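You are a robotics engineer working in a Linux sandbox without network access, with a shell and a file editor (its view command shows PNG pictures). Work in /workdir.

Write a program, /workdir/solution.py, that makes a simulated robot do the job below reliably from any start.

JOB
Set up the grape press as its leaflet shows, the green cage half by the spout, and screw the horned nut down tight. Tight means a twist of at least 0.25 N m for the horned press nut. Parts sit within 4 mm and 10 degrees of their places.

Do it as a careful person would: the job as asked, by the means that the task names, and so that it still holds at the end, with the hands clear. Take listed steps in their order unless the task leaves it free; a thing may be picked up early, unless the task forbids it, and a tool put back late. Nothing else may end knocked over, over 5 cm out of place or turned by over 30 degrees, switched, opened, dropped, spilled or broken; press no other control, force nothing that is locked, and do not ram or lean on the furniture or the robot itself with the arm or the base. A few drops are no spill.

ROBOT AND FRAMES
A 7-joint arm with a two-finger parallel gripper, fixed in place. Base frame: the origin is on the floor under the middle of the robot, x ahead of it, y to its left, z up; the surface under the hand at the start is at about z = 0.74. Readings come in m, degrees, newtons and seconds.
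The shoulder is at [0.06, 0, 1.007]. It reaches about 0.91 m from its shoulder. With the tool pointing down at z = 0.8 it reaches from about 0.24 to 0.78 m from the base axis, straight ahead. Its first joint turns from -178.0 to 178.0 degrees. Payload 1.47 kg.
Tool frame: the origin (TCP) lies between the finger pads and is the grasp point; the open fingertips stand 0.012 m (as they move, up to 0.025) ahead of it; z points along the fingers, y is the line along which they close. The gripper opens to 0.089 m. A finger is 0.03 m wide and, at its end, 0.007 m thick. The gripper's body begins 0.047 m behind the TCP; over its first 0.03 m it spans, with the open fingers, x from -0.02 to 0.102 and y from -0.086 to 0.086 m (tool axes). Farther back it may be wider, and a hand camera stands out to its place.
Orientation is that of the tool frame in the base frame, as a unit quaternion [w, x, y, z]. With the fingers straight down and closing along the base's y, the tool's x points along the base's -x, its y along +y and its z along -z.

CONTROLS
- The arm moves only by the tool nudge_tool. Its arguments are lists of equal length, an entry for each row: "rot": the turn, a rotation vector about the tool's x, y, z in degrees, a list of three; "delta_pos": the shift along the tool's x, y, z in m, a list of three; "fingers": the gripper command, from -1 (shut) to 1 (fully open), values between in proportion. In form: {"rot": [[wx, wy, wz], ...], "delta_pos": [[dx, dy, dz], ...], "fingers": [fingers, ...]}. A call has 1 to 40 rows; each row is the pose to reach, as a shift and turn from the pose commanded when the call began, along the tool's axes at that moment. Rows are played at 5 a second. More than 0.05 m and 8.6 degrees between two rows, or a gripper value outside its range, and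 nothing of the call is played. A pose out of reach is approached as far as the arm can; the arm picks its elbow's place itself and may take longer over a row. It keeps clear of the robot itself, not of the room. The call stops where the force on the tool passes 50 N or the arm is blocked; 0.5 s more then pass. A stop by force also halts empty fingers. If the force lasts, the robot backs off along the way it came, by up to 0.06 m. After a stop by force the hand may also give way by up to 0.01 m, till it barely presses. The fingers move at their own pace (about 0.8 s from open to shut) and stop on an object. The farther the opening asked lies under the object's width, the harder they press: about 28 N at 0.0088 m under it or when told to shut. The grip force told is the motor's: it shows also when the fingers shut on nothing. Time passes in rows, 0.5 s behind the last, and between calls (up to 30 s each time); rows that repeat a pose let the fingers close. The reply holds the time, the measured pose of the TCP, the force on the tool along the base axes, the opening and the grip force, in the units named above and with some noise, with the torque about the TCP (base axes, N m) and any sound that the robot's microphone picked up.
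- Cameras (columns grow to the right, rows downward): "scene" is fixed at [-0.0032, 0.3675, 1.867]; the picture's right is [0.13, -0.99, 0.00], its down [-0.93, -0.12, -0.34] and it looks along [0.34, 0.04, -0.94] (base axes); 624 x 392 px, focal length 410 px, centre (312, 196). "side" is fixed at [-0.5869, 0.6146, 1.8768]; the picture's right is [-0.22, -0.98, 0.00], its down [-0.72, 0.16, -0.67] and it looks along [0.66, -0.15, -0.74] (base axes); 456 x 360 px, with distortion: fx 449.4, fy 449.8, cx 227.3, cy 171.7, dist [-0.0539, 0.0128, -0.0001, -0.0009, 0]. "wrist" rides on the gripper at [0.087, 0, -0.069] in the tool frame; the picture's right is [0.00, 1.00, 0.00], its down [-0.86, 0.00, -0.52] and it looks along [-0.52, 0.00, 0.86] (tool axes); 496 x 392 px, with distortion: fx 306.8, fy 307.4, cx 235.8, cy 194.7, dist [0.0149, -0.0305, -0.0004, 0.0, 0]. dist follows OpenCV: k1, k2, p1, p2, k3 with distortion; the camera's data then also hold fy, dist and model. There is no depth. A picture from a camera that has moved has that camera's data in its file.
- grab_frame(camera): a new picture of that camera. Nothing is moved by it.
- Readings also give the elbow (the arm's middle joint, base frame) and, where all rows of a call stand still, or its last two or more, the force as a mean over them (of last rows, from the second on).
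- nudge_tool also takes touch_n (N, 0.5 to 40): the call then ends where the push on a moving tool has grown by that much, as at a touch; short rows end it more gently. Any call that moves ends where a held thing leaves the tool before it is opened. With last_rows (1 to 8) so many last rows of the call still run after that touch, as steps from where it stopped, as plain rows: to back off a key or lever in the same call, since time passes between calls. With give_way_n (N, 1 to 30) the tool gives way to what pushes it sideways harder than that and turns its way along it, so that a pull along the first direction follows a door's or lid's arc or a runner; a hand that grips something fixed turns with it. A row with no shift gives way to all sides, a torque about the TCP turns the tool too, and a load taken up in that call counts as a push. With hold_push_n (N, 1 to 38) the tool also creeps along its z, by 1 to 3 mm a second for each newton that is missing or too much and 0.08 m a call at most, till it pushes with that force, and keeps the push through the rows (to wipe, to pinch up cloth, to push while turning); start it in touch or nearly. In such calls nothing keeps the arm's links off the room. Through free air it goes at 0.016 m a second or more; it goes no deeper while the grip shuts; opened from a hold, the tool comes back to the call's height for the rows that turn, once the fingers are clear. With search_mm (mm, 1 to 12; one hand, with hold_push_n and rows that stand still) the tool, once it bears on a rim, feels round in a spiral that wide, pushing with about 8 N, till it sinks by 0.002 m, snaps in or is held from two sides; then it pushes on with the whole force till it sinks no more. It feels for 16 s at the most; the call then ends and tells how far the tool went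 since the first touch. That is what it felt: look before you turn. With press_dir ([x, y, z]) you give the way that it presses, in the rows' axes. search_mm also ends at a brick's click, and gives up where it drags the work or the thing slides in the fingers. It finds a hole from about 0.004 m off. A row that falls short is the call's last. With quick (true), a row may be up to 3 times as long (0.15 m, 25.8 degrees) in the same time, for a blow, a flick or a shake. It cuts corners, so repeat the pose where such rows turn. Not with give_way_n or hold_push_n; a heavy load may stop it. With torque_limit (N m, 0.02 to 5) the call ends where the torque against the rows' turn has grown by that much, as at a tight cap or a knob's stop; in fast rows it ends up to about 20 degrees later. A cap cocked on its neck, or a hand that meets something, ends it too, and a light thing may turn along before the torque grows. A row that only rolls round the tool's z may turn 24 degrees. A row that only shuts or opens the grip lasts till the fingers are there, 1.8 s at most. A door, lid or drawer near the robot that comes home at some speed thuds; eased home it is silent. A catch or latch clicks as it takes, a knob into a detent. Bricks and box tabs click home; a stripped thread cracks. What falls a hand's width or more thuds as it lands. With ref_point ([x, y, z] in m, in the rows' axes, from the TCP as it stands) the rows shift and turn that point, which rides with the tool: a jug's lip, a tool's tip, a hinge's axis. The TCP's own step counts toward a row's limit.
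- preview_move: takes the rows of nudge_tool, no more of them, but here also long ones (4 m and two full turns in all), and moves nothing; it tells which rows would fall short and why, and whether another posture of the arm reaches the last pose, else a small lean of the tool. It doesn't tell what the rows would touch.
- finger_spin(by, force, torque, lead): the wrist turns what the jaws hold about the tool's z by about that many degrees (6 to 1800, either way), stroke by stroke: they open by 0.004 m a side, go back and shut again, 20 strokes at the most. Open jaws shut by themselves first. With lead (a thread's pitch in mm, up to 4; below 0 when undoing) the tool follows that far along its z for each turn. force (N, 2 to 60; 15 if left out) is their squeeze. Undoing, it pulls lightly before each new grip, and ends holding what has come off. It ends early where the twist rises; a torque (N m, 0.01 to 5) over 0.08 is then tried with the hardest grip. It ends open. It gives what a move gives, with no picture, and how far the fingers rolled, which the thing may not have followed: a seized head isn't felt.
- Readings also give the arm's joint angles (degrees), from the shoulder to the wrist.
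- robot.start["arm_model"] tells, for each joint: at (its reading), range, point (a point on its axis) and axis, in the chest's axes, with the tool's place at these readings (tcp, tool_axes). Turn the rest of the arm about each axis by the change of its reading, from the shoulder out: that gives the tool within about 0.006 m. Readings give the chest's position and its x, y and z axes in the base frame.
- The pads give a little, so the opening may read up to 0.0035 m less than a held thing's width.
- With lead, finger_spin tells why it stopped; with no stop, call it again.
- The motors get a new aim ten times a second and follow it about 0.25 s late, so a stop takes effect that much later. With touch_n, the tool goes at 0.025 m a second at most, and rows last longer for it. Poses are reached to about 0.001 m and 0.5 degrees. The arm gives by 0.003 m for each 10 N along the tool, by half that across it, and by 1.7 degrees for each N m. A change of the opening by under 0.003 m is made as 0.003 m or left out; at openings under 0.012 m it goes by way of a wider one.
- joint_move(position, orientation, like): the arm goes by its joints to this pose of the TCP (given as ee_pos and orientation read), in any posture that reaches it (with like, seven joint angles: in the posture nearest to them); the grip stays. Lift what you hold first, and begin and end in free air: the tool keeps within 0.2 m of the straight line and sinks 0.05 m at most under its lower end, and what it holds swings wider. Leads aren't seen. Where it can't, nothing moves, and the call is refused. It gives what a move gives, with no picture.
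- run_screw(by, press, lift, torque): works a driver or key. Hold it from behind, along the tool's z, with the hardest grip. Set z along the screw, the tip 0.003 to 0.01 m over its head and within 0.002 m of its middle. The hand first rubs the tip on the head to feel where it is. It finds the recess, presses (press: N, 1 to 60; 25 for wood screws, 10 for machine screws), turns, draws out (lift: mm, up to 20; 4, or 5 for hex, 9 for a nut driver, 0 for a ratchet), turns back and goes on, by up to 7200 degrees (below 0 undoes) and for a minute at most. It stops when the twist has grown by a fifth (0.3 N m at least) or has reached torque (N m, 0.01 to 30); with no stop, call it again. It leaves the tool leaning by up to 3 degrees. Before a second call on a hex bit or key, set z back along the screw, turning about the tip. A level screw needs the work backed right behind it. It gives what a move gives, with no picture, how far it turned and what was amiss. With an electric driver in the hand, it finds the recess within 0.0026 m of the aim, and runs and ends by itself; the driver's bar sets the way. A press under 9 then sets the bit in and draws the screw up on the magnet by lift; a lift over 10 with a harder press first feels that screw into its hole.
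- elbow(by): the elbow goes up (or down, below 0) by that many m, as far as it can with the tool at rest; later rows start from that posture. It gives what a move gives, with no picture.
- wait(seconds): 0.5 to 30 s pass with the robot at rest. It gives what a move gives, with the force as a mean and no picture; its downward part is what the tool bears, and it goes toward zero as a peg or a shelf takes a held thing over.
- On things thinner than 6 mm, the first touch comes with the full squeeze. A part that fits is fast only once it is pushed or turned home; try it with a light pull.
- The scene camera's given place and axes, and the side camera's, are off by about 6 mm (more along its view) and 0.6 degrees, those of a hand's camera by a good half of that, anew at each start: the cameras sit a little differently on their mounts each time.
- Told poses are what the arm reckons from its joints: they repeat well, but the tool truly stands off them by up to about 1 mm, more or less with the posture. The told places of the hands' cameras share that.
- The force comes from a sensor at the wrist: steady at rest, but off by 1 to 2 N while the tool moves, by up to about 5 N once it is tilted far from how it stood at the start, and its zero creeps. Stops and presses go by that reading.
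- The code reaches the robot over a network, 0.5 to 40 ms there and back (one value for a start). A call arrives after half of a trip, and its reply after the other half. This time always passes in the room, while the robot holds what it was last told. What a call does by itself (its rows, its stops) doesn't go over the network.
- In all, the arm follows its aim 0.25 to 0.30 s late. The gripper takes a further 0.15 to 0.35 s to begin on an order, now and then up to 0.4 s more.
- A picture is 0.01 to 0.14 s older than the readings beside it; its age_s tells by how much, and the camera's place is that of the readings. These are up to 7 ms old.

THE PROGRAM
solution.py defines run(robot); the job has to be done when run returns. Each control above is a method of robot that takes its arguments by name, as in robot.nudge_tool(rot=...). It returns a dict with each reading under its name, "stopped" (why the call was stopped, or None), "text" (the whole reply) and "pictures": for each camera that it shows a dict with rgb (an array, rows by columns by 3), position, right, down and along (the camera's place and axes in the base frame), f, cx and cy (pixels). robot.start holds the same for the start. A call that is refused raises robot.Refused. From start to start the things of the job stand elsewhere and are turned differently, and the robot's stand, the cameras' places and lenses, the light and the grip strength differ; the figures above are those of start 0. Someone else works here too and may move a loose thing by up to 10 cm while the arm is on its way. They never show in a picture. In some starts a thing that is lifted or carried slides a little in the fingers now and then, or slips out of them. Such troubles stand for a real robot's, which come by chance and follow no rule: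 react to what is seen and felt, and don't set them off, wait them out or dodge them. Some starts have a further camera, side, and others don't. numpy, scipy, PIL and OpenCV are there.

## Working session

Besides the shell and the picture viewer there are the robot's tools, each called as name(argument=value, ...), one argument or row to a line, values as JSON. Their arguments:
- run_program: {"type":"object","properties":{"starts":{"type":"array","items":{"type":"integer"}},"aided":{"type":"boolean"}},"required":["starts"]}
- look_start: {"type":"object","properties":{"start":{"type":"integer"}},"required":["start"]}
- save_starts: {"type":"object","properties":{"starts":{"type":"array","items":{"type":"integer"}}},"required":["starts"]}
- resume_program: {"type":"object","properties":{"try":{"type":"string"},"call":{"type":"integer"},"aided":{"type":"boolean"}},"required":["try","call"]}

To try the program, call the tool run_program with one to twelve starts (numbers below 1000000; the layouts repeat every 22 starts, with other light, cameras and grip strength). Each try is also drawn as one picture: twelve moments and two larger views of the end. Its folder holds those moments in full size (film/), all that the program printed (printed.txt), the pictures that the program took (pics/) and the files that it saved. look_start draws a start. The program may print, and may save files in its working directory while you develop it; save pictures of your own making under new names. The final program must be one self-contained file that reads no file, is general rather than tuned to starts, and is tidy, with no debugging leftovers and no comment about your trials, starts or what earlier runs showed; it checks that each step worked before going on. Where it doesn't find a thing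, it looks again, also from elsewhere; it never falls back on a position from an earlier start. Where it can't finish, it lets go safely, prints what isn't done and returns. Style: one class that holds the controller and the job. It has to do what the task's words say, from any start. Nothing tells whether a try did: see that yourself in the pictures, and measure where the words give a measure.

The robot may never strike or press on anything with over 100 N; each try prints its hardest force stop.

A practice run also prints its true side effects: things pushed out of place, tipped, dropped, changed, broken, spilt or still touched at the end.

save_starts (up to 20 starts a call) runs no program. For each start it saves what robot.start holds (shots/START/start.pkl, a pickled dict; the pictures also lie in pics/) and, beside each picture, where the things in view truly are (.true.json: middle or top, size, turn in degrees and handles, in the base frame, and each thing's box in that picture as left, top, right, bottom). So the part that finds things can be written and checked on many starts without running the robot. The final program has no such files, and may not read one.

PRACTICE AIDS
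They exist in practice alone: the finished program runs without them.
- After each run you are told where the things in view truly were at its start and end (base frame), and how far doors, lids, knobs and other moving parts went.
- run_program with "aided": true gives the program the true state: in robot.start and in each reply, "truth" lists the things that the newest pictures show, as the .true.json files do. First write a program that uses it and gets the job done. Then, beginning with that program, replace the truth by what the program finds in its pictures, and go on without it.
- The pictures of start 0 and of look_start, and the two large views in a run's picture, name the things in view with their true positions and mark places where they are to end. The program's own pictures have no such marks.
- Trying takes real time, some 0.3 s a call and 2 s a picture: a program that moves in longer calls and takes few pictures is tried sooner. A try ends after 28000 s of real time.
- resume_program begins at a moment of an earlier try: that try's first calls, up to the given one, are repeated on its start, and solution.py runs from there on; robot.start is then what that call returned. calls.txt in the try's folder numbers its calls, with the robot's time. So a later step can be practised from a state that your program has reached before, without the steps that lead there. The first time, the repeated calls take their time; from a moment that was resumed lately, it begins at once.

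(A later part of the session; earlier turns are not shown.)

```bash
cd /workdir; python3 sm.py 049 | cut -c1-420
```

```text
049_start73 last step 5 
  s1 @76 DROP sleeve [110 47 83|179]; now sleeve[162 60 12|-166 90 0] todo 16; staged:sleeve @169 p41 carry: sleeve slipped out of fingers check strays sleeve[49 -33 47|121 89 0]; now sleeve[49 -33 47|121 89 0] todo 16; staged:sleeve 
  s3 @304 DROP board [-10 91 145|-74 -14 11]; check strays board[-12 93 51|-80 1 -0]; now board[-12 93 51|-80 1 -0] todo 14; staged:board @364 p75 grasp: fingers closed to 0 mm on board now board[-122 112 0|1] todo 14; 
  s4 @435 DROP block [-19 95 83|-178]; check strays block[-18 73 49|-175 -9 23]; now block[-18 73 49|-175 -9 23] todo 13; 
  s6 @539 DROP block [-21 162 23|168 -2 -1]; now block[-37 195 0|-33] todo 11; 
  s7 @611 DROP block [23 304 21|-159]; now block[21 301 0|-156] todo 10; 
  s9 @716 p148 carry: block slipped out of fingers now block[86 388 0|-154] todo 8; 
  s11 @819 DROP green [76 -86 107|-3]; now green[192 -34 81|80 84 90] todo 6; staged:green staged:green slide9/1 slide14/1 staged:green @922 p191 fit_in: green did not stay as it was put now todo 6; staged:green @980 p204 fit_in: green did not stay as it was put now todo 6; staged:green slide6/3 @1037 p217 fit_in: green did not stay as it was put now todo 6; staged:green staged:green slide5/4 @1123 p235 fit_in: green
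  s14 where 1 block [-26 1 74|-89] -> [-21 8 74|-58]; @1181 p249 fit_in: a seated part does not show in its place now todo 5; 
  s15 @1230 DROP ring [96 -61 84|150]; now ring[124 -83 0|30] todo 5; 
  s16 @1307 DROP nut [54 -82 151|-134]; where 12 block [-1 -28 50|4] -> [-5 -28 50|4]; check strays ring[0 0 142|105] plate[0 1 122|90] block[-1 -26 98|-179] block[-1 27 98|0 0; now block[-5 -28 50|4] block[-26 1 74|-89] block[26 -1 74|-89] block[-1 -26 98|-179]; 
  s5 staged:ring check strays plate[0 1 122|89] block[-2 -27 98|179] block[-2 26 98|0] block[26 -1 74|-91 0; now todo 11; staged:plate check strays block[-2 -27 98|179] block[-2 27 98|0] block[26 -1 74|-91] block[-27 1 74|-91 ; now todo 11; staged:block where 1 black [0 1 36|179] -> False; @1473 p315 fit_in: a seated part does not show in its place check strays block[-2 27 98|0] block[25 -1 74|-91] block[-27 1 74|-90
049_start74 last step 16 
  s0 @42 DROP strainer [138 215 62|-75]; now strainer[141 197 1|-70 85 0] todo 17; staged:strainer 
  s1 catch1 
  s2 @233 DROP board [-36 39 98|-179]; check strays board[-104 18 6|156 4 2]; now board[-104 18 6|156 4 2] todo 15; 
  s3 staged:board @341 DROP board [0 234 74|-107 -3 -15]; check strays board[20 175 29|-166 24 8]; now board[20 175 29|-166 24 8] todo 14; 
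  s8 @545 DROP block [21 136 83|179]; now block[18 126 0|-164] todo 9; where 1 board [0 0 36|0] -> [0 0 36|-31]; @589 p124 fit_in: a seated part does not show in its place now todo 8; 
  s10 @663 DROP black [-62 -130 130|142]; check strays black[-103 -69 81|97 84 -87]; now black[-103 -69 81|97 84 -87] todo 7; staged:black @721 p153 put: black did not go down to its seat check strays black[-103 -65 83|93 84 -91]; now black[-103 -65 83|93 84 -91] todo 7; staged:black slide5/1 @802 p169 fit_in: black did not stay as it was put now todo 7; staged:black slide4/1 
  s12 catch1 
  s13 @991 DROP pin [136 112 21|175]; now pin[134 107 3|-100 86 -0] todo 4; staged:pin @1054 p219 fit_in: pin did not stay as it was put now todo 4; 
  s15 staged:ring @1207 DROP ring [74 -129 74|-162]; now ring[69 -126 0|-139] todo 2;
049_start75 last step 16 
  s0 @42 DROP strainer [159 100 21|85]; now strainer[160 90 2|-48 79 37] todo 17; staged:strainer 
  s2 @226 p48 grasp: fingers closed to 0 mm on board now board[-7 170 0|-176] todo 15; 
  s3 @299 DROP board [-20 386 21|-171]; now board[-22 375 0|-167] todo 14; 
  s8 @501 DROP block [45 319 21|178]; now block[42 304 0|179] todo 9; 
  s10 @607 DROP black [-160 -127 121|43 5 9]; now black[-139 -133 81|64 68 89] todo 7; staged:black slide5/2 
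  s11 @724 DROP green [56 -201 55|0]; check strays green[126 -197 4|5 -2 -2]; now green[126 -197 4|5 -2 -2] todo 6; 
  s13 @847 DROP pin [57 -74 103|-160]; now pin[-12 -201 77|-87 0 -180] todo 4; staged:pin @904 p190 fit_in: pin did not stay as it was put now todo 4; staged:pin @962 p203 fit_in: pin did not stay as it was put now todo 4; staged:pin @1019 p216 fit_in: pin did not stay as it was put now todo 4; staged:pin @1075 p228 inspect: pin does not show in fingers as it should now pin[98 -208 3|-177 86 -0] todo 4; staged:pin @1
  s14 @1264 DROP plate [76 -93 148|35]; now plate[192 -146 0|-140] todo 3; 
  s15 @1339 DROP ring [46 -34 163|135]; check strays ring[42 -26 122|-87 1 0]; now ring[42 -26 122|-87 1 0] todo 2;
049_start76 last step 14 
  s0 @42 DROP strainer [142 335 62|-76]; now block[54 362 0|-178] strainer[134 320 1|121 85 -0] todo 17; staged:block 
  s1 staged:sleeve @218 DROP sleeve [1 124 83|-179]; now sleeve[6 207 12|-85 90 0] todo 16; staged:sleeve 
  s3 @382 DROP board [6 204 64|157 -11 6]; now board[12 201 0|166] todo 14; 
  s9 @612 DROP block [24 178 21|177]; now block[20 165 0|178] todo 8; 
  s10 @684 DROP black [-87 -142 115|46 6 11]; check strays black[-141 -85 106|0 61 -142]; now black[-141 -85 106|0 61 -142] todo 7; staged:black @742 p156 fit_in: black did not stay as it was put now black[-18 180 82|39 89 26] todo 7; staged:black slide7/2 
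  s11 @861 DROP green [82 -183 52|4]; now green[191 -183 81|97 84 89] todo 6; staged:green @905 p190 fit_in: green did not stay as it was put now todo 6; staged:green slide5/1 @961 p203 fit_in: green did not stay as it was put now todo 6; staged:green slide7/1 @1018 p216 fit_in: green did not stay as it was put now todo 6; staged:green @1075 p229 fit_in: green did not stay as it was put GAVE UP 11; now todo 6; 
  s14 staged:ring staged:nut @1189 p247 plan: no way was found to take plate now todo 6; @1217 p255 plan: no way was found to take plate GAVE UP 14;
049_start77 last step 16 
  s0 @42 DROP strainer [110 176 45|-15]; now strainer[101 176 1|-23 85 0] todo 17; 
  s1 @157 DROP sleeve [14 10 214|134]; check strays sleeve[-21 51 45|103 67 -0]; now block[6 163 0|-162] sleeve[-21 51 45|103 67 -0] todo 16; 
  s3 @268 DROP board [-61 375 40|-167 11 9]; now board[-64 377 0|-163] todo 14; 
  s11 @561 DROP green [23 0 107|0]; now green[6 -5 38|-4 -3 -1] todo 6; 
  s13 @708 DROP pin [127 58 41|179]; now pin[105 67 3|-36 86 0] todo 4; catch1 catch4 
  s16 @896 DROP nut [172 -335 18|-101]; now nut[168 -325 0|-102] todo 1;
049_start78 last step 16 
  s0 @42 DROP strainer [154 129 21|-14]; now strainer[155 109 1|-9 85 -0] todo 17; staged:strainer 
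  s2 @214 DROP board [-60 99 83|165]; now board[-69 68 0|132] todo 15; 
  s3 staged:board 
  s7 @451 DROP block [89 140 83|-107]; now block[91 118 0|-55] todo 10; 
  s10 @587 DROP black [-131 -179 102|52]; now black[-92 -158 81|49 63 -89] todo 7; staged:black @631 p130 fit_in: black did not stay as it was put now black[24 183 81|89 84 89] todo 7; staged:black slide5/2 
  s14 staged:plate slide4/0 
  s15 @910 DROP ring [116 -36 128|142]; now ring[155 -97 0|38] todo 2;
049_start79 last step 11 
  s0 @42 DROP strainer [140 184 37|35]; now strainer[142 172 1|42 85 0] todo 17; staged:strainer 
  s1 @179 DROP sleeve [100 38 112|134]; check strays sleeve[12 19 48|-2 89 -0]; now sleeve[12 19 48|-2 89 -0] todo 16; staged:sleeve @223 p54 fit_in: sleeve did not stay as it was put now sleeve[148 -156 12|-179 90 0] todo 16; staged:sleeve @279 p68 fit_in: sleeve did not stay as it was put now todo 16; 
  s2 @391 DROP board [-52 61 83|160]; now board[-227 51 28|1 -5 -180] todo 15; 
  s3 @467 p101 plan: no way was found to take board now todo 14; @482 p105 plan: no way was found to take board GAVE UP 3; now todo 14; 
  s11 @526 DROP green [65 -179 82|5]; now green[144 -170 82|-33 84 -97] ring[99 -95 14|154 89 0] todo 13; staged:green @631 p147 fit_in: green did not stay as it was put now ring[126 -79 0|-2] todo 13; staged:green staged:green slide6/1 @718 p165 fit_in: green did not stay as it was put now todo 13; staged:green slide7/1 @775 p178 fit_in: green did not stay as it was put now todo 13; staged:green @831 p191 fit_in: gr
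049_start80 last step 16 
  s1 @77 DROP sleeve [23 13 214|-146 -1 1]; missing ['sleeve'] now todo 16 sleeve; @188 p48 plan: sleeve on spindle was not found missing ['sleeve'] now todo 16 sleeve; @282 p74 plan: sleeve on spindle was not found GAVE UP 1; now todo 16; 
  s2 @297 DROP board [-80 157 49|-165]; now board[-66 156 0|-172] todo 16; 
  s7 @496 DROP block [-37 265 23|-167 1 -2]; now block[-32 263 0|-165] todo 11; 
  s9 @603 DROP block [20 199 21|173]; now block[17 179 0|175] todo 9; 
  s13 @776 DROP pin [127 59 53|172]; now pin[126 41 0|135] todo 5; 
  s15 @909 DROP ring [102 -73 83|114]; now ring[100 -75 0|78] todo 3; staged:ring 
  s16 @1015 DROP nut [27 -48 202|-161]; check strays nut[18 -42 124|-154 11 -58]; now nut[18 -42 124|-154 11 -58] todo 2; @1057 p228 plan: no way was found to take nut check strays nut[18 -42 124|-154 10 -58]; now todo 2; @1084 p236 plan: no way was found to take nut GAVE UP 16;
```

```bash
cd /workdir && ls && wc -l src/*.py && cat build.py
```

```text
D7.npy
ba.py
build.py
core.py
delta7.npy
dims.py
dims2.py
dims3.py
dims4.py
e10.py
e11.py
e9.py
ed.py
exp.py
explore_hand.py
geo.py
hand.py
hb.py
leaf.py
lg.sh
lib_explore.py
m7.py
mos.py
off.py
pb.py
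pics
runs
sheet.py
shots
sm.py
solution.py
src
src_bak1
src_bak2
src_bak3
src_bak4
src_bak5
src_bak6
src_bak7
src_bak8
st.py
start0
t1.py
t10.py
t11.py
t12.py
t13.py
t14.py
t15.py
t16.py
t17.py
t18.py
t19.py
t2.py
t20.py
t21.py
t22.py
t23.py
t24.py
t25.py
t26.py
t27.py
t3.py
t4.py
t5.py
t6.py
t7.py
t8.py
t9.py
v
x1.py
x2.py
x3.py
x4.py
x5.py
   415 src/a_geometry.py
   133 src/b_vision.py
   305 src/c_find.py
   142 src/d_plan.py
   911 src/e_job.py
    89 src/t_survey.py
   250 src/z_dev.py
  2245 total
"""build.py final | dev [last] | resume RUN first [last]"""
import sys,pickle,os
src=''.join(open(f'/workdir/src/{n}.py').read() for n in ('a_geometry','b_vision','c_find','d_plan','e_job'))
mode=sys.argv[1]
if mode!='final':
    a=sys.argv[2:]; blob=None; first=0
    if mode=='resume':
        blob=open(f'/workdir/runs/{a[0]}/state{a[1]}.pk','rb').read(); a=a[2:]
        print('resume at call',pickle.loads(blob)['n_calls'])
    src+=open('/workdir/src/z_dev.py').read()+f'\nRESUME={blob!r}\nFIRST={first}\nLAST={int(a[0]) if a else 99}\n'
    if os.environ.get('CHAOS'): src+='CHAOS='+os.environ['CHAOS']+'\nMISHAPS=len(CHAOS)+5\n'
    if os.environ.get('KNOCK'): src+='KNOCK='+os.environ['KNOCK']+'\n'
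    if os.environ.get('FLIP'): src+='FLIP='+os.environ['FLIP']+'\n'
    if os.environ.get('SALT'): src+='SALT='+os.environ['SALT']+'\nMISHAPS=40\n'
open('/workdir/solution.py','w').write(src)
compile(src,'solution.py','exec'); print('built',mode,len(src.split('\n')))
```

```bash
cd /workdir && cat src/e_job.py | sed -n 1,520p
```

```text
# ---------------------------------------------------------------- the controller and the job

CRUISE = 235    # mm over the table at which the hand and its load clear everything
LEEWAY = 21     # mm that a carried part keeps over the table
SAG = 11        # mm more that it keeps over things, in case it slides down in the fingers
TIGHT = 0.5     # N m
TRIES = 8       # so often a step may fail before the job is given up
MOVES = 70      # so many moves the whole job may take


class PressJob:
    def __init__(self, robot):
        self.robot = robot
        self.arm = arm_from(robot.start)
        self.take_reading(robot.start)
        self.aim = self.tool    # the pose last commanded
        self.fingers = OPEN     # the opening asked, in mm
        self.mount = CAMERA     # the wrist camera in the tool frame
        self.table = 0.74
        self.press = None
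        self.area = None        # the bounds of the table top that is known
        self.things = []        # all that is known to stand on the table or in the press
        self.held = None
        self.slots = {}         # for each kind, the slot of the rack that was emptied last
        self.focus = None       # where the part in work was last known to be
        self.grips = lru_cache(None)(grips)    # kept, so that their costs can follow how they fare
        self.rough_grips = lru_cache(None)(rough_grips)
        self.tight = False

    # ------------------------------------------------------------ moving

    def take_reading(self, reply):
        self.reading = reply
        self.width = reply["gripper_width"] / MM
        self.tool = np.eye(4)
        self.tool[:3, :3] = Rotation.from_quat(np.roll(reply["orientation"], -1)).as_matrix()
        self.tool[:3, 3] = reply["ee_pos"]

    def call(self, control, **arguments):
        """Works a control and tells why it was stopped, if it was."""
        try:
            self.take_reading(getattr(self.robot, control)(**arguments))
        except self.robot.Refused:
            return "refused"
        if self.held:
            self.focus = apply(self.tool @ self.held.in_hand, self.held.shape.middle)
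            if self.width < self.held.least or "left the tool" in str(self.reading["stopped"]):
                name, self.held, self.aim = self.held.name, None, self.tool
                raise RuntimeError(f"the {name} slipped out of the fingers")
        return self.reading["stopped"]

    def play(self, poses, **options):
        """Plays tool poses as the rows of one call and tells why it was stopped, if it was."""
        rows = np.array([untwist(inv(self.aim) @ pose) for pose in poses])
        stopped = self.call("nudge_tool", rot=rows[:, 3:].tolist(), delta_pos=(rows[:, :3] * MM).tolist(),
                            fingers=[float(2 * self.fingers / OPEN - 1)] * len(rows), **options)
        if stopped or "hold_push_n" in options:
            line = np.linspace(0, 1, 400)[:, None] * rows[-1]
            reached = line[norm(line - untwist(inv(self.aim) @ self.tool), axis=1).argmin()]
            poses = [self.aim @ twist(reached)]
        self.aim = poses[-1] if norm(untwist(inv(poses[-1]) @ self.tool)) < 4 else self.tool
        return stopped

    def glide(self, goals, stride=25.0, **options):
        """Goes straight from goal to goal, stride mm a row, and tells why it was stopped, if it was."""
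        poses = []
        for start, goal in zip([self.aim, *goals], goals):
            way = untwist(inv(start) @ goal)
            n = int(max(norm(way[:3]) / stride, norm(way[3:]) / 7)) + 1
            poses += [start @ twist(way * (k + 1) / n) for k in range(n)]
        for first in range(0, len(poses), 40):
            stopped = self.play(poses[first:first + 40], **options)
            if stopped:
                return stopped
        return None

    def move(self, goal, stride=25.0, **options):
        return self.glide([goal], stride, **options)

    def go(self, goal, stride=25.0, **options):
        """Like move, but the way has to be free."""
        stopped = self.move(goal, stride, **options)
        if stopped or norm(self.tool[:3, 3] - goal[:3, 3]) > 6 * MM:
            raise RuntimeError(f"the hand did not get to its place ({stopped or 'out of reach'})")

    def trimmed(self, goal):
        """The pose to command so that the tool, which stands a little off its aim, meets the goal."""
        return shifted(goal, (self.aim - self.tool)[:3, 3] / MM)

    def set_fingers(self, opening):
        self.fingers = min(opening, OPEN)
        self.play([self.aim] * 4)

    def hand_points(self, pose, opening):
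        return apply(pose, hand_shape(round(opening)).points)

    def load_points(self, pose):
        """Points on the hand and on what it holds, with the tool at this pose."""
        points = self.hand_points(pose, self.width)
        if self.held:
            points = np.r_[points, apply(pose @ self.held.in_hand, self.held.shape.points)]
        return points

    def ascent(self, pose):
        """The way from this pose to cruising height: straight up as far as the arm reaches, and
        from there drawn toward the robot. Gives the corner and the end of that way."""
        climb = max(0, CRUISE - (self.load_points(pose)[:, 2].min() - self.table) / MM)
        inward = polar(1, bearing(self.arm, pose[:3, 3]) + 180)[0]
        above = [raised(pose, mm) for mm in np.arange(climb, 0, -10)]
        drawn = [shifted(pose, inward * pull + (0, 0, climb)) for pull in (*range(0, 240, 20), -30, -60)]
        return [next((p for p in poses if posture(self.arm, p, 2) is not None), pose)
                for poses in (above, drawn)]

    def follow(self, poses, **options):
        for pose in poses:
            if norm(pose[:3, 3] - self.aim[:3, 3]) > 3 * MM:
                self.go(pose, **options)

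    def reach(self, pose):
        angles = posture(self.arm, pose, 0)
        if angles is None:
            raise RuntimeError("a place is out of reach")
        return angles

    def swing(self, goal, splits=3):
        """Goes to a high pose by the joints; a way that would dip too low is split and raised."""
        angles = self.reach(goal)
        way = [forward(self.arm, a)[0] for a in np.linspace(self.reading["joint angles"], angles, 11)]
        turn = np.roll(Rotation.from_matrix(goal[:3, :3]).as_quat(), 1)
        if min(gap(self.load_points(pose), self.things) for pose in way[1:-1]) > 15 or not splits:
            stopped = self.call("joint_move", position=goal[:3, 3].tolist(), orientation=turn.tolist(),
                                like=angles.tolist())
            self.aim = self.tool if stopped else goal
            if not stopped:
                return
            if stopped != "refused":
                raise RuntimeError(f"the arm did not get to its place ({stopped})")
            if not splits:
                return self.go(goal)
        self.swing(self.ascent(way[5])[1], splits - 1)
        self.swing(goal, splits - 1)

    def travel(self, goal):
        """Goes up, over at cruising height and feels its way down to the goal."""
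        self.follow(self.ascent(self.aim))
        corner, high = self.ascent(goal)
        self.swing(high)
        self.follow([corner, goal], touch_n=10)

    def low_ways(self, goal):
        """Curved ways for the held part to the tool pose goal, each as low as the things under
        it allow. The lowest and shortest, far from the table's edge, come first: there a part
        that slips does least harm."""
        angles = np.array(self.reading["joint angles"])
        change = self.reach(goal) - angles
        middle = apply(self.held.in_hand, self.held.shape.middle)
        first, last = apply(self.aim, middle), apply(goal, middle)
        n = int(max(norm(last - first) / (14 * MM), norm(change[4:]) / 4.5)) + 6
        t = np.linspace(0, 1, n)[:, None]
        points = self.load_points(np.eye(4))
        points = thinned(points[points[:, 2] > -0.17] - middle, 7 * MM)
        taller = [Bag(shape=thing.shape, pose=raised(thing.pose, SAG)) for thing in self.things]
        height = relief(taller, self.press.pose[:3, 3], 2)
        bends = np.r_[[(0, 0, 0)], polar(0.15, range(0, 360, 45))]
        options = []
        for turning in (t, np.minimum(1, t / 0.7), np.maximum(0, t - 0.3) / 0.7):
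            turns_by = np.array([forward(self.arm, angles + change * k)[0][:3, :3] for k in turning])
            cloud = (turns_by @ points.T).transpose(0, 2, 1).astype(np.float32)
            for bend, last_bend in ((a, b) for a in bends for b in bends):
                way = first + (last - first) * t + 3 * t * (1 - t) * ((1 - t) * bend + t * last_bend)
                floor = (height(cloud + way[:, None]) - cloud[..., 2]).max(1)
                way[:, 2] = maximum_filter1d(floor, 3) + LEEWAY * MM
                outside = (way[:, :2] @ self.area[:, :2].T + self.area[:, 2]).max(1)
                risk = (way[:, 2] + cloud[..., 2].min(1) - self.table + 0.04 + (outside > 0.01)
                        + np.maximum(0, outside + 0.05))
                options.append((norm(np.gradient(way, axis=0), axis=1) @ risk, way, turns_by))
        for _, way, turns_by in sorted(options, key=lambda option: option[0]):
            poses = np.tile(np.eye(4), (n, 1, 1))
            poses[:, :3, :3], poses[:, :3, 3] = turns_by, way - turns_by @ middle
            yield list(poses)

    def carry(self, goal):
        """Takes the held part to the tool pose goal, low and slowly where the arm can."""
        for poses in self.low_ways(goal):
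            if all(posture(self.arm, pose, 0) is not None for pose in poses[::3]):
                poses[-1][2, 3] = max(poses[-1][2, 3], goal[2, 3])
                stopped = self.glide(poses, 22)
                if stopped:
                    raise RuntimeError(f"the {self.held.name} did not get to its place ({stopped})")
                return
        self.travel(self.ascent(goal)[0])

    # ------------------------------------------------------------ seeing

    def snap(self):
        self.call("wait", seconds=0.5)
        picture = self.robot.grab_frame(camera="wrist")["pictures"]["wrist"]
        view = make_view(picture, self.reading["ee_pos"], self.width)
        view.pose = view.tool @ self.mount
        return view

    def look_at(self, place, distance=0.36, turn=0, leans=(-31, -20, -10, 0, -42)):
        """Takes a picture of a place from above; gives a list of the one view, or an empty one."""
        for lean in leans:
            pose = downward(0, 0, 0, bearing(self.arm, place) + turn, lean)
            camera = pose @ CAMERA
            pose[:3, 3] = place - camera[:3, 2] * distance - camera[:3, 3]
            angles = posture(self.arm, pose)
            if angles is not None and angles[3] < 152:
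                self.travel(pose)
                return [self.snap()]
        return []

    def add(self, name, pose, model=None):
        """Notes a thing; its task is the step that it fulfils, once it does."""
        thing = Bag(name=name, pose=pose, shape=model or SHAPES[name], task=None)
        self.things.append(thing)
        return thing

    def forget(self, thing):
        self.things = self.others(thing)

    def others(self, thing):
        return [other for other in self.things if other is not thing]

    def find_press(self):
        """Takes hints from the fixed cameras, then looks along the table until the press shows."""
        hints = [candidates("press", [make_view(picture)], self.table, 1)[0]
                 for name, picture in self.robot.start["pictures"].items() if name != "wrist"]
        places = [pose[:3, 3] for _, pose in sorted(hints, key=lambda hint: -hint[0])]
        start = bearing(self.arm, self.tool[:3, 3])
        places += list(polar(0.55, start + np.array([0, 35, -35, 70, -70, 105, -105]), self.table,
                             self.arm.points[0]))
        for place in places:
            for _ in range(2):
                views = self.look_at(place, 0.45)
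                if not views:
                    break
                likeness, pose = candidates("press", views, self.table, 1)[0]
                centred = norm(pose[:3, 3] - place) < 0.06
                if likeness > 1.3 and centred:
                    return pose, views
                if centred or likeness < 0.6:
                    break
                place = pose[:3, 3]
        raise RuntimeError("the press base was not found")

    def calibrate(self, press, views):
        """Finds the press and the wrist camera's true mount together, from views all round."""
        for turn, lean in ((-140, 0), (-60, -35), (20, 0), (80, -31), (150, -10)):
            views += self.look_at(press[:3, 3] + (0, 0, 0.05), 0.33, turn, (lean, lean - 12))
        steady = Bag(**{**vars(views[0]), "tool": None, "tone": np.mean([v.tone for v in views], 0)})
        fingers = (steady, OPEN_FINGERS, [])
        fit = fit_edges([fingers], lambda x: [inv(CAMERA @ twist(x))], [4, 4, 4, 0, 0, 0],
                        (24, 16, 10, 6, 4, 3, 2))
        mount = CAMERA @ twist(fit.x)
        views[0].pose = views[0].tool @ mount
        press = fit_part("press", press, views[:1], [], [8, 8, 4, 0, 0, 3], (8, 6, 4, 3, 2)).pose
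        trusted = views
        for slack, reaches in ((0.1, (10, 8, 6, 4, 3, 2)), (0.4, (4, 3, 2)), (0.4, (3, 2, 2))):
            def poses(x):
                camera = mount @ twist(x[6:12])
                cameras = [shifted(view.tool @ camera, error)
                           for view, error in zip(trusted, x[12:].reshape(-1, 3))]
                return [inv(camera)] + [inv(pose) @ press @ twist(x[:6]) for pose in cameras]

            spread = [6, 6, 6, 0, 0, 3] + [2] * 3 + [0.5] * 3 + [slack] * 3 * len(trusted)
            fit = fit_edges([fingers] + [(view, SHAPES["press"], []) for view in trusted],
                            poses, spread, reaches)
            press, mount = press @ twist(fit.x[:6]), mount @ twist(fit.x[6:12])
            good = fit.support[1:] > max(0.45, 0.7 * fit.support[1:].max())
            trusted = views if len(trusted) < len(views) else [v for v, ok in zip(views, good) if ok]
        if good.sum() < 4:
            raise RuntimeError("the pictures of the press base do not agree")
        self.mount, self.table, self.focus = mount, press[2, 3], press[:3, 3]
        self.press = self.add("press", press)
        for view in views:
            view.pose = view.tool @ mount
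        return views

    def missing(self):
        known = [thing.name for thing in self.things]
        return [name for name, part in KINDS.items() if known.count(name) < part.count]

    def refit(self, thing, views, slack=2.0, nudge=(0, 0, 0, 0)):
        """Fits a part to the views, leaving it at rest on what it lies on. The fit starts from its
        known pose, moved by the nudge."""
        upright = tilt(thing.pose) < 8
        lean = 2 if upright and thing.name in RACKED else 0
        spread = [slack, slack, 0.4, lean, lean, slack if KINDS[thing.name].period or not upright else 0]
        return fit_part(thing.name, thing.pose @ frame(*nudge), views, self.others(thing), spread)

    def relocate(self, thing, views):
        """Like refit, but a part that fits poorly is also sought a little aside and turned."""
        def merit(fit):
            return fit.mean ** 2 * fit.count.sum()

        first = self.refit(thing, views)
        if first.mean > 0.65 or first.count.sum() < 30:
            return first
        yaws = range(-30, 31, 10) if KINDS[thing.name].period and tilt(thing.pose) < 8 else [0]
        nudges = product([(0, 0, 0), *polar(7, range(0, 360, 60))], yaws)
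        fits = [self.refit(thing, views, 3, (*by, yaw)) for by, yaw in nudges]
        return max((fit for fit in fits if fit.mean > 0.4 and merit(fit) > 1.55 * merit(first)),
                   key=merit, default=first)

    def settled(self, name, pose):
        """The pose set exactly on the table, if the part rests there."""
        model = SHAPES[name]
        for pitch in (0, *RESTS[name]) if name in ("pin", "strainer", "sleeve") else (0,):
            rest = frame(yaw=heading(pose[:, 1]) - 90, pitch=pitch)
            z = self.table - (apply(rest, model.points)[:, 2].min() if pitch else -KINDS[name].foot * MM)
            rest[:3, 3] = apply(pose, model.middle) - apply(rest, model.middle)
            if norm(untwist(inv(rest) @ pose)[3:]) < (7 if pitch else 4) and abs(rest[2, 3] - z) < 3.5 * MM:
                rest[2, 3] = z
                return rest
        return pose

    def detect(self, views):
        """Adds the parts that are missing so far and show in the views."""
        for name in self.missing():
            part, found = KINDS[name], []
            for likeness, pose in candidates(name, views, self.table, part.count + 3):
                if likeness < part.proof - 0.9:
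                    continue
                starts = (0, 18, -18) if name in ("green", "black") else (0,)
                fit = max((self.refit(Bag(name=name, pose=pose), views, 3, (0, 0, 0, yaw)) for yaw in starts),
                          key=lambda fit: fit.mean)
                if len(starts) == 1 or (greenness(fit.pose, views) > 0.25) == (name == "green"):
                    found.append((likeness + fit.mean, fit.pose))
            for proof, pose in sorted(found, key=lambda item: -item[0]):
                rivals = [thing for thing in self.things if thing.name != "rack"
                          or name not in RACKED]
                free = gap(apply(pose, SHAPES[name].core), rivals, overhangs=True) > 0
                if proof > part.proof and free and name in self.missing():
                    self.add(name, self.settled(name, pose))

    def survey(self, views):
        """Looks over the table round the press until every part is found."""
        first = [(120, -330), (-70, -330), (-90, -170), (130, -90), (140, 110), (-20, 190),
                 (-50, 350), (130, 330)]
        further = [(200, 0), (40, 500), (-180, 330), (-200, 0), (-200, -330), (40, -500)]
        for spots in (first, further):
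            for x, y in spots:
                views += self.look_at(apply(self.press.pose, (x * MM, y * MM, 0)))
            if not any(thing.name == "leaflet" for thing in self.things):
                sheet = leaflet_shape(views, self.press.pose)
                if sheet:
                    self.add("leaflet", self.press.pose, sheet)
            self.review(views)
            self.detect(views)
            if not self.missing():
                break
        places = apply(self.press.pose, np.c_[first, np.zeros(len(first))] * MM)
        self.search(views, [self.focus, *places], 0.4)
        if self.area is None:
            known = [apply(t.pose, t.shape.points)[:, :2] for t in self.things if t.name != "leaflet"]
            self.area = ConvexHull(np.vstack(known)).equations

    def review(self, views):
        """Checks the loose parts against new views and forgets those that have gone."""
        for thing in highest_first(self.loose()):
            fit = self.relocate(thing, views)
            if fit.count.sum() > 30:
                thing.pose = self.settled(thing.name, np.r_[fit.pose[:2], thing.pose[2:3], fit.pose[3:]])
                if fit.mean < (0.4 if tilt(thing.pose) < 8 else 0.55):
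                    self.forget(thing)

    def search(self, views, places, proof):
        """Hunts round the places for the missing parts, however they may lie, and adds those
        that show with this proof. Where one shows in doubt, it is looked at again."""
        for name in self.missing():
            while name in self.missing() and name in RESTS:
                seats = [self.press.pose @ task.seat for task in self.to_do() if task.name == name][:1]
                fits = [fit for place in places
                        for fit in hunt(name, views, self.things, np.r_[place[:2], self.table], seats)]
                fit = max(fits, key=lambda fit: fit.proof, default=None)
                if fit and 0.25 < fit.proof < 0.7:
                    place = apply(fit.pose, SHAPES[name].middle)
                    views += self.look_round(place, 25)
                    centre = np.r_[place[:2], self.table]
                    fit = [*hunt(name, views, self.things, centre, seats, [fit.pose]), fit][0]
                if not fit or fit.proof < proof:
                    break
                self.add(name, self.settled(name, fit.pose))

    def whereabouts(self, thing, views):
        """The pose of a seated part as seen, if that is out of its place; None if it should show
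        in the views but doesn't; else its known pose."""
        least, seat = 50 * len(views) ** 0.5, self.press.pose @ thing.task.seat
        fit = self.refit(thing, views) if thing.task.entry else self.relocate(thing, views)
        if fit.count.sum() > least and fit.mean < 0.4:
            fallen = hunt(thing.name, views, self.others(thing), self.press.pose[:3, 3], [seat])
            fit = next((other for other in fallen if other.proof > 0.65), fit)
        if fit.count.sum() > least and fit.mean > 0.4 and not sits(thing.name, fit.pose, seat, 1.15):
            return fit.pose
        return None if fit.count.sum() > 1.4 * least and fit.mean < 0.2 else thing.pose

    def check_seated(self, views):
        """Takes misplaced parts for loose again, and with them the later ones that lie on them."""
        seated = self.seated()
        for thing in seated[::-1]:
            pose = self.whereabouts(thing, views)
            if pose is None:
                thing.task = None
                self.forget(thing)
            elif pose is not thing.pose:
                thing.task, thing.pose = None, pose
        for k, thing in enumerate(seated):
            if rests_on(thing, [other for other in seated[:k] if not other.task]):
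                thing.task = None

    def look_round(self, place, side=0):
        """Views of one place from several sides."""
        views = []
        for turn, lean in ((0, -31), (80, -5), (-80, -5), (0, -55), (0, -5), (50, -20), (-50, -20), (0, -45)):
            if len(views) < 4:
                views += self.look_at(place, 0.33, turn + side, (lean, lean - 10))
        return views

    def seated(self):
        return [thing for task in STEPS for thing in self.things if thing.task is task]

    def loose(self):
        return [thing for thing in self.things if thing.name in RESTS and not thing.task]

    # ------------------------------------------------------------ planning

    def room(self, pose, opening, things, approach=None):
        """The hand's clearance in mm at this pose and all the way up from it; with an approach,
        on the way to that place beside it and up from there."""
        points = self.hand_points(pose, opening)
        if points[:, 2].min() < self.table + 0.8 * MM:
            return -1.0
        if approach is None:
            return gap(points, things, 6.0)
        clear = gap(points + approach * MM, things, 6.0)
        for share in (0, 0.3, 0.6):
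            clear = gap(points + approach * MM * share, things, clear, overhangs=True) if clear > 0 else clear
        return clear

    def pick_plan(self, thing, way, others, straight=False):
        """How to take the thing with this grip: the tool's pose, the opening, the approach if it
        is not from straight above, and a cost."""
        pose = thing.pose @ way.tool
        if too_flat(pose) or self.room(pose, way.width + 5, []) < 0:
            return None
        points = self.hand_points(pose, way.width + 5)
        if gap(points, [*others, thing], 1, overhangs=True) < 0.5:
            return None
        if posture(self.arm, pose) is None or posture(self.arm, raised(pose, 95)) is None:
            return None
        sideways = unit(np.cross(pose[:3, 1], (0, 0, 1)))
        slanted = [] if straight else [-35 * pose[:3, 2], *(sideways * mm for mm in (20, -20, 40, -40))]
        for approach in (None, *slanted):
            options = []
            for play in (7, 4.5, 2.5):
                clear = min(self.room(pose, way.width + 2 * play, others, approach),
                            self.room(pose, way.width, others, approach))
                if self.room(pose, way.width + 2 * play, [thing], approach) > 0:
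                    options.append((min(clear, play), play))
                if clear >= play:
                    break
            clear, play = max(options, default=(0, 0))
            if clear >= 0.5:
                cost = way.cost + 6 / clear + 6 * abs(pose[2, 1]) + 2 * (approach is not None)
                return Bag(thing=thing, way=way, pose=pose, opening=way.width + 2 * play,
                           approach=approach, cost=cost)
        return None

    def place_plan(self, task, way, seat, things):
        """How to bring a part that is held with this grip to the seat: its pose there and a cost."""
        options, over = [], SPINDLE_TOP + LEEWAY + SAG - task.seat[2, 3] / MM
        for exact in (seat @ frame(yaw=turn) for turn in turns(task.name)):
            for pose in self.fudges(task.name, way, exact):
                angles = posture(self.arm, pose @ way.tool)
                if angles is not None and posture(self.arm, raised(pose, over) @ way.tool) is not None:
                    cost = norm(untwist(inv(exact) @ pose)) / 3 + abs(angles[6]) / 200
                    options.append(Bag(pose=pose, cost=cost))
        best = None
        for option in sorted(options, key=lambda option: option.cost):
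            if best and option.cost + 1 >= best.cost:
                break
            clear = self.room(option.pose @ way.tool, way.width + 4, things)
            option.cost += 6 / max(clear, 0.1)
            if clear >= 0.5 and (not best or option.cost < best.cost):
                best = option
        return best

    def fudges(self, name, way, pose):
        """Poses at or close by the seat: a block may have to leave room for the inner finger."""
        if name != "block":
            return [pose]
        outward = np.sign(apply(inv(pose), self.press.pose[:3, 3])[1]) * -1
        end = np.sign(way.pads[0, 3])
        return [pose @ frame(0, outward * out, 0, outward * end * yaw)
                for out, yaw in ((0, 0), (0.4, 2), (0.7, 3.5), (1.0, 5))]

    def racked(self, thing):
        return thing.name in RACKED and tilt(thing.pose) < 10 and thing.pose[2, 3] < self.table + 0.025

    def strays(self):
        """The loose parts that lie in the press or on other things, the highest first."""
        return highest_first(thing for thing in self.loose()
                             if not self.racked(thing) and rests_on(thing, self.others(thing)))

    def plan(self, task):
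        """The next move toward this task. Parts that lie in the way are cleared first."""
        parts, strays = [thing for thing in self.loose() if thing.name == task.name], self.strays()
        if len(strays) > 1 or strays and strays[0].name != task.name:
            parts, plan = strays, self.to_rack(strays[0]) or self.detour(strays[:1])
        elif parts:
            parts, things = strays or parts, self.others(strays[0]) if strays else self.things
            plan = (self.direct(task, parts, things) or self.to_rack(parts[0])
                    or self.detour(parts, task, things))
        else:
            raise RuntimeError(f"the {task.label} was not found")
        return plan or self.make_room(parts[0])
```

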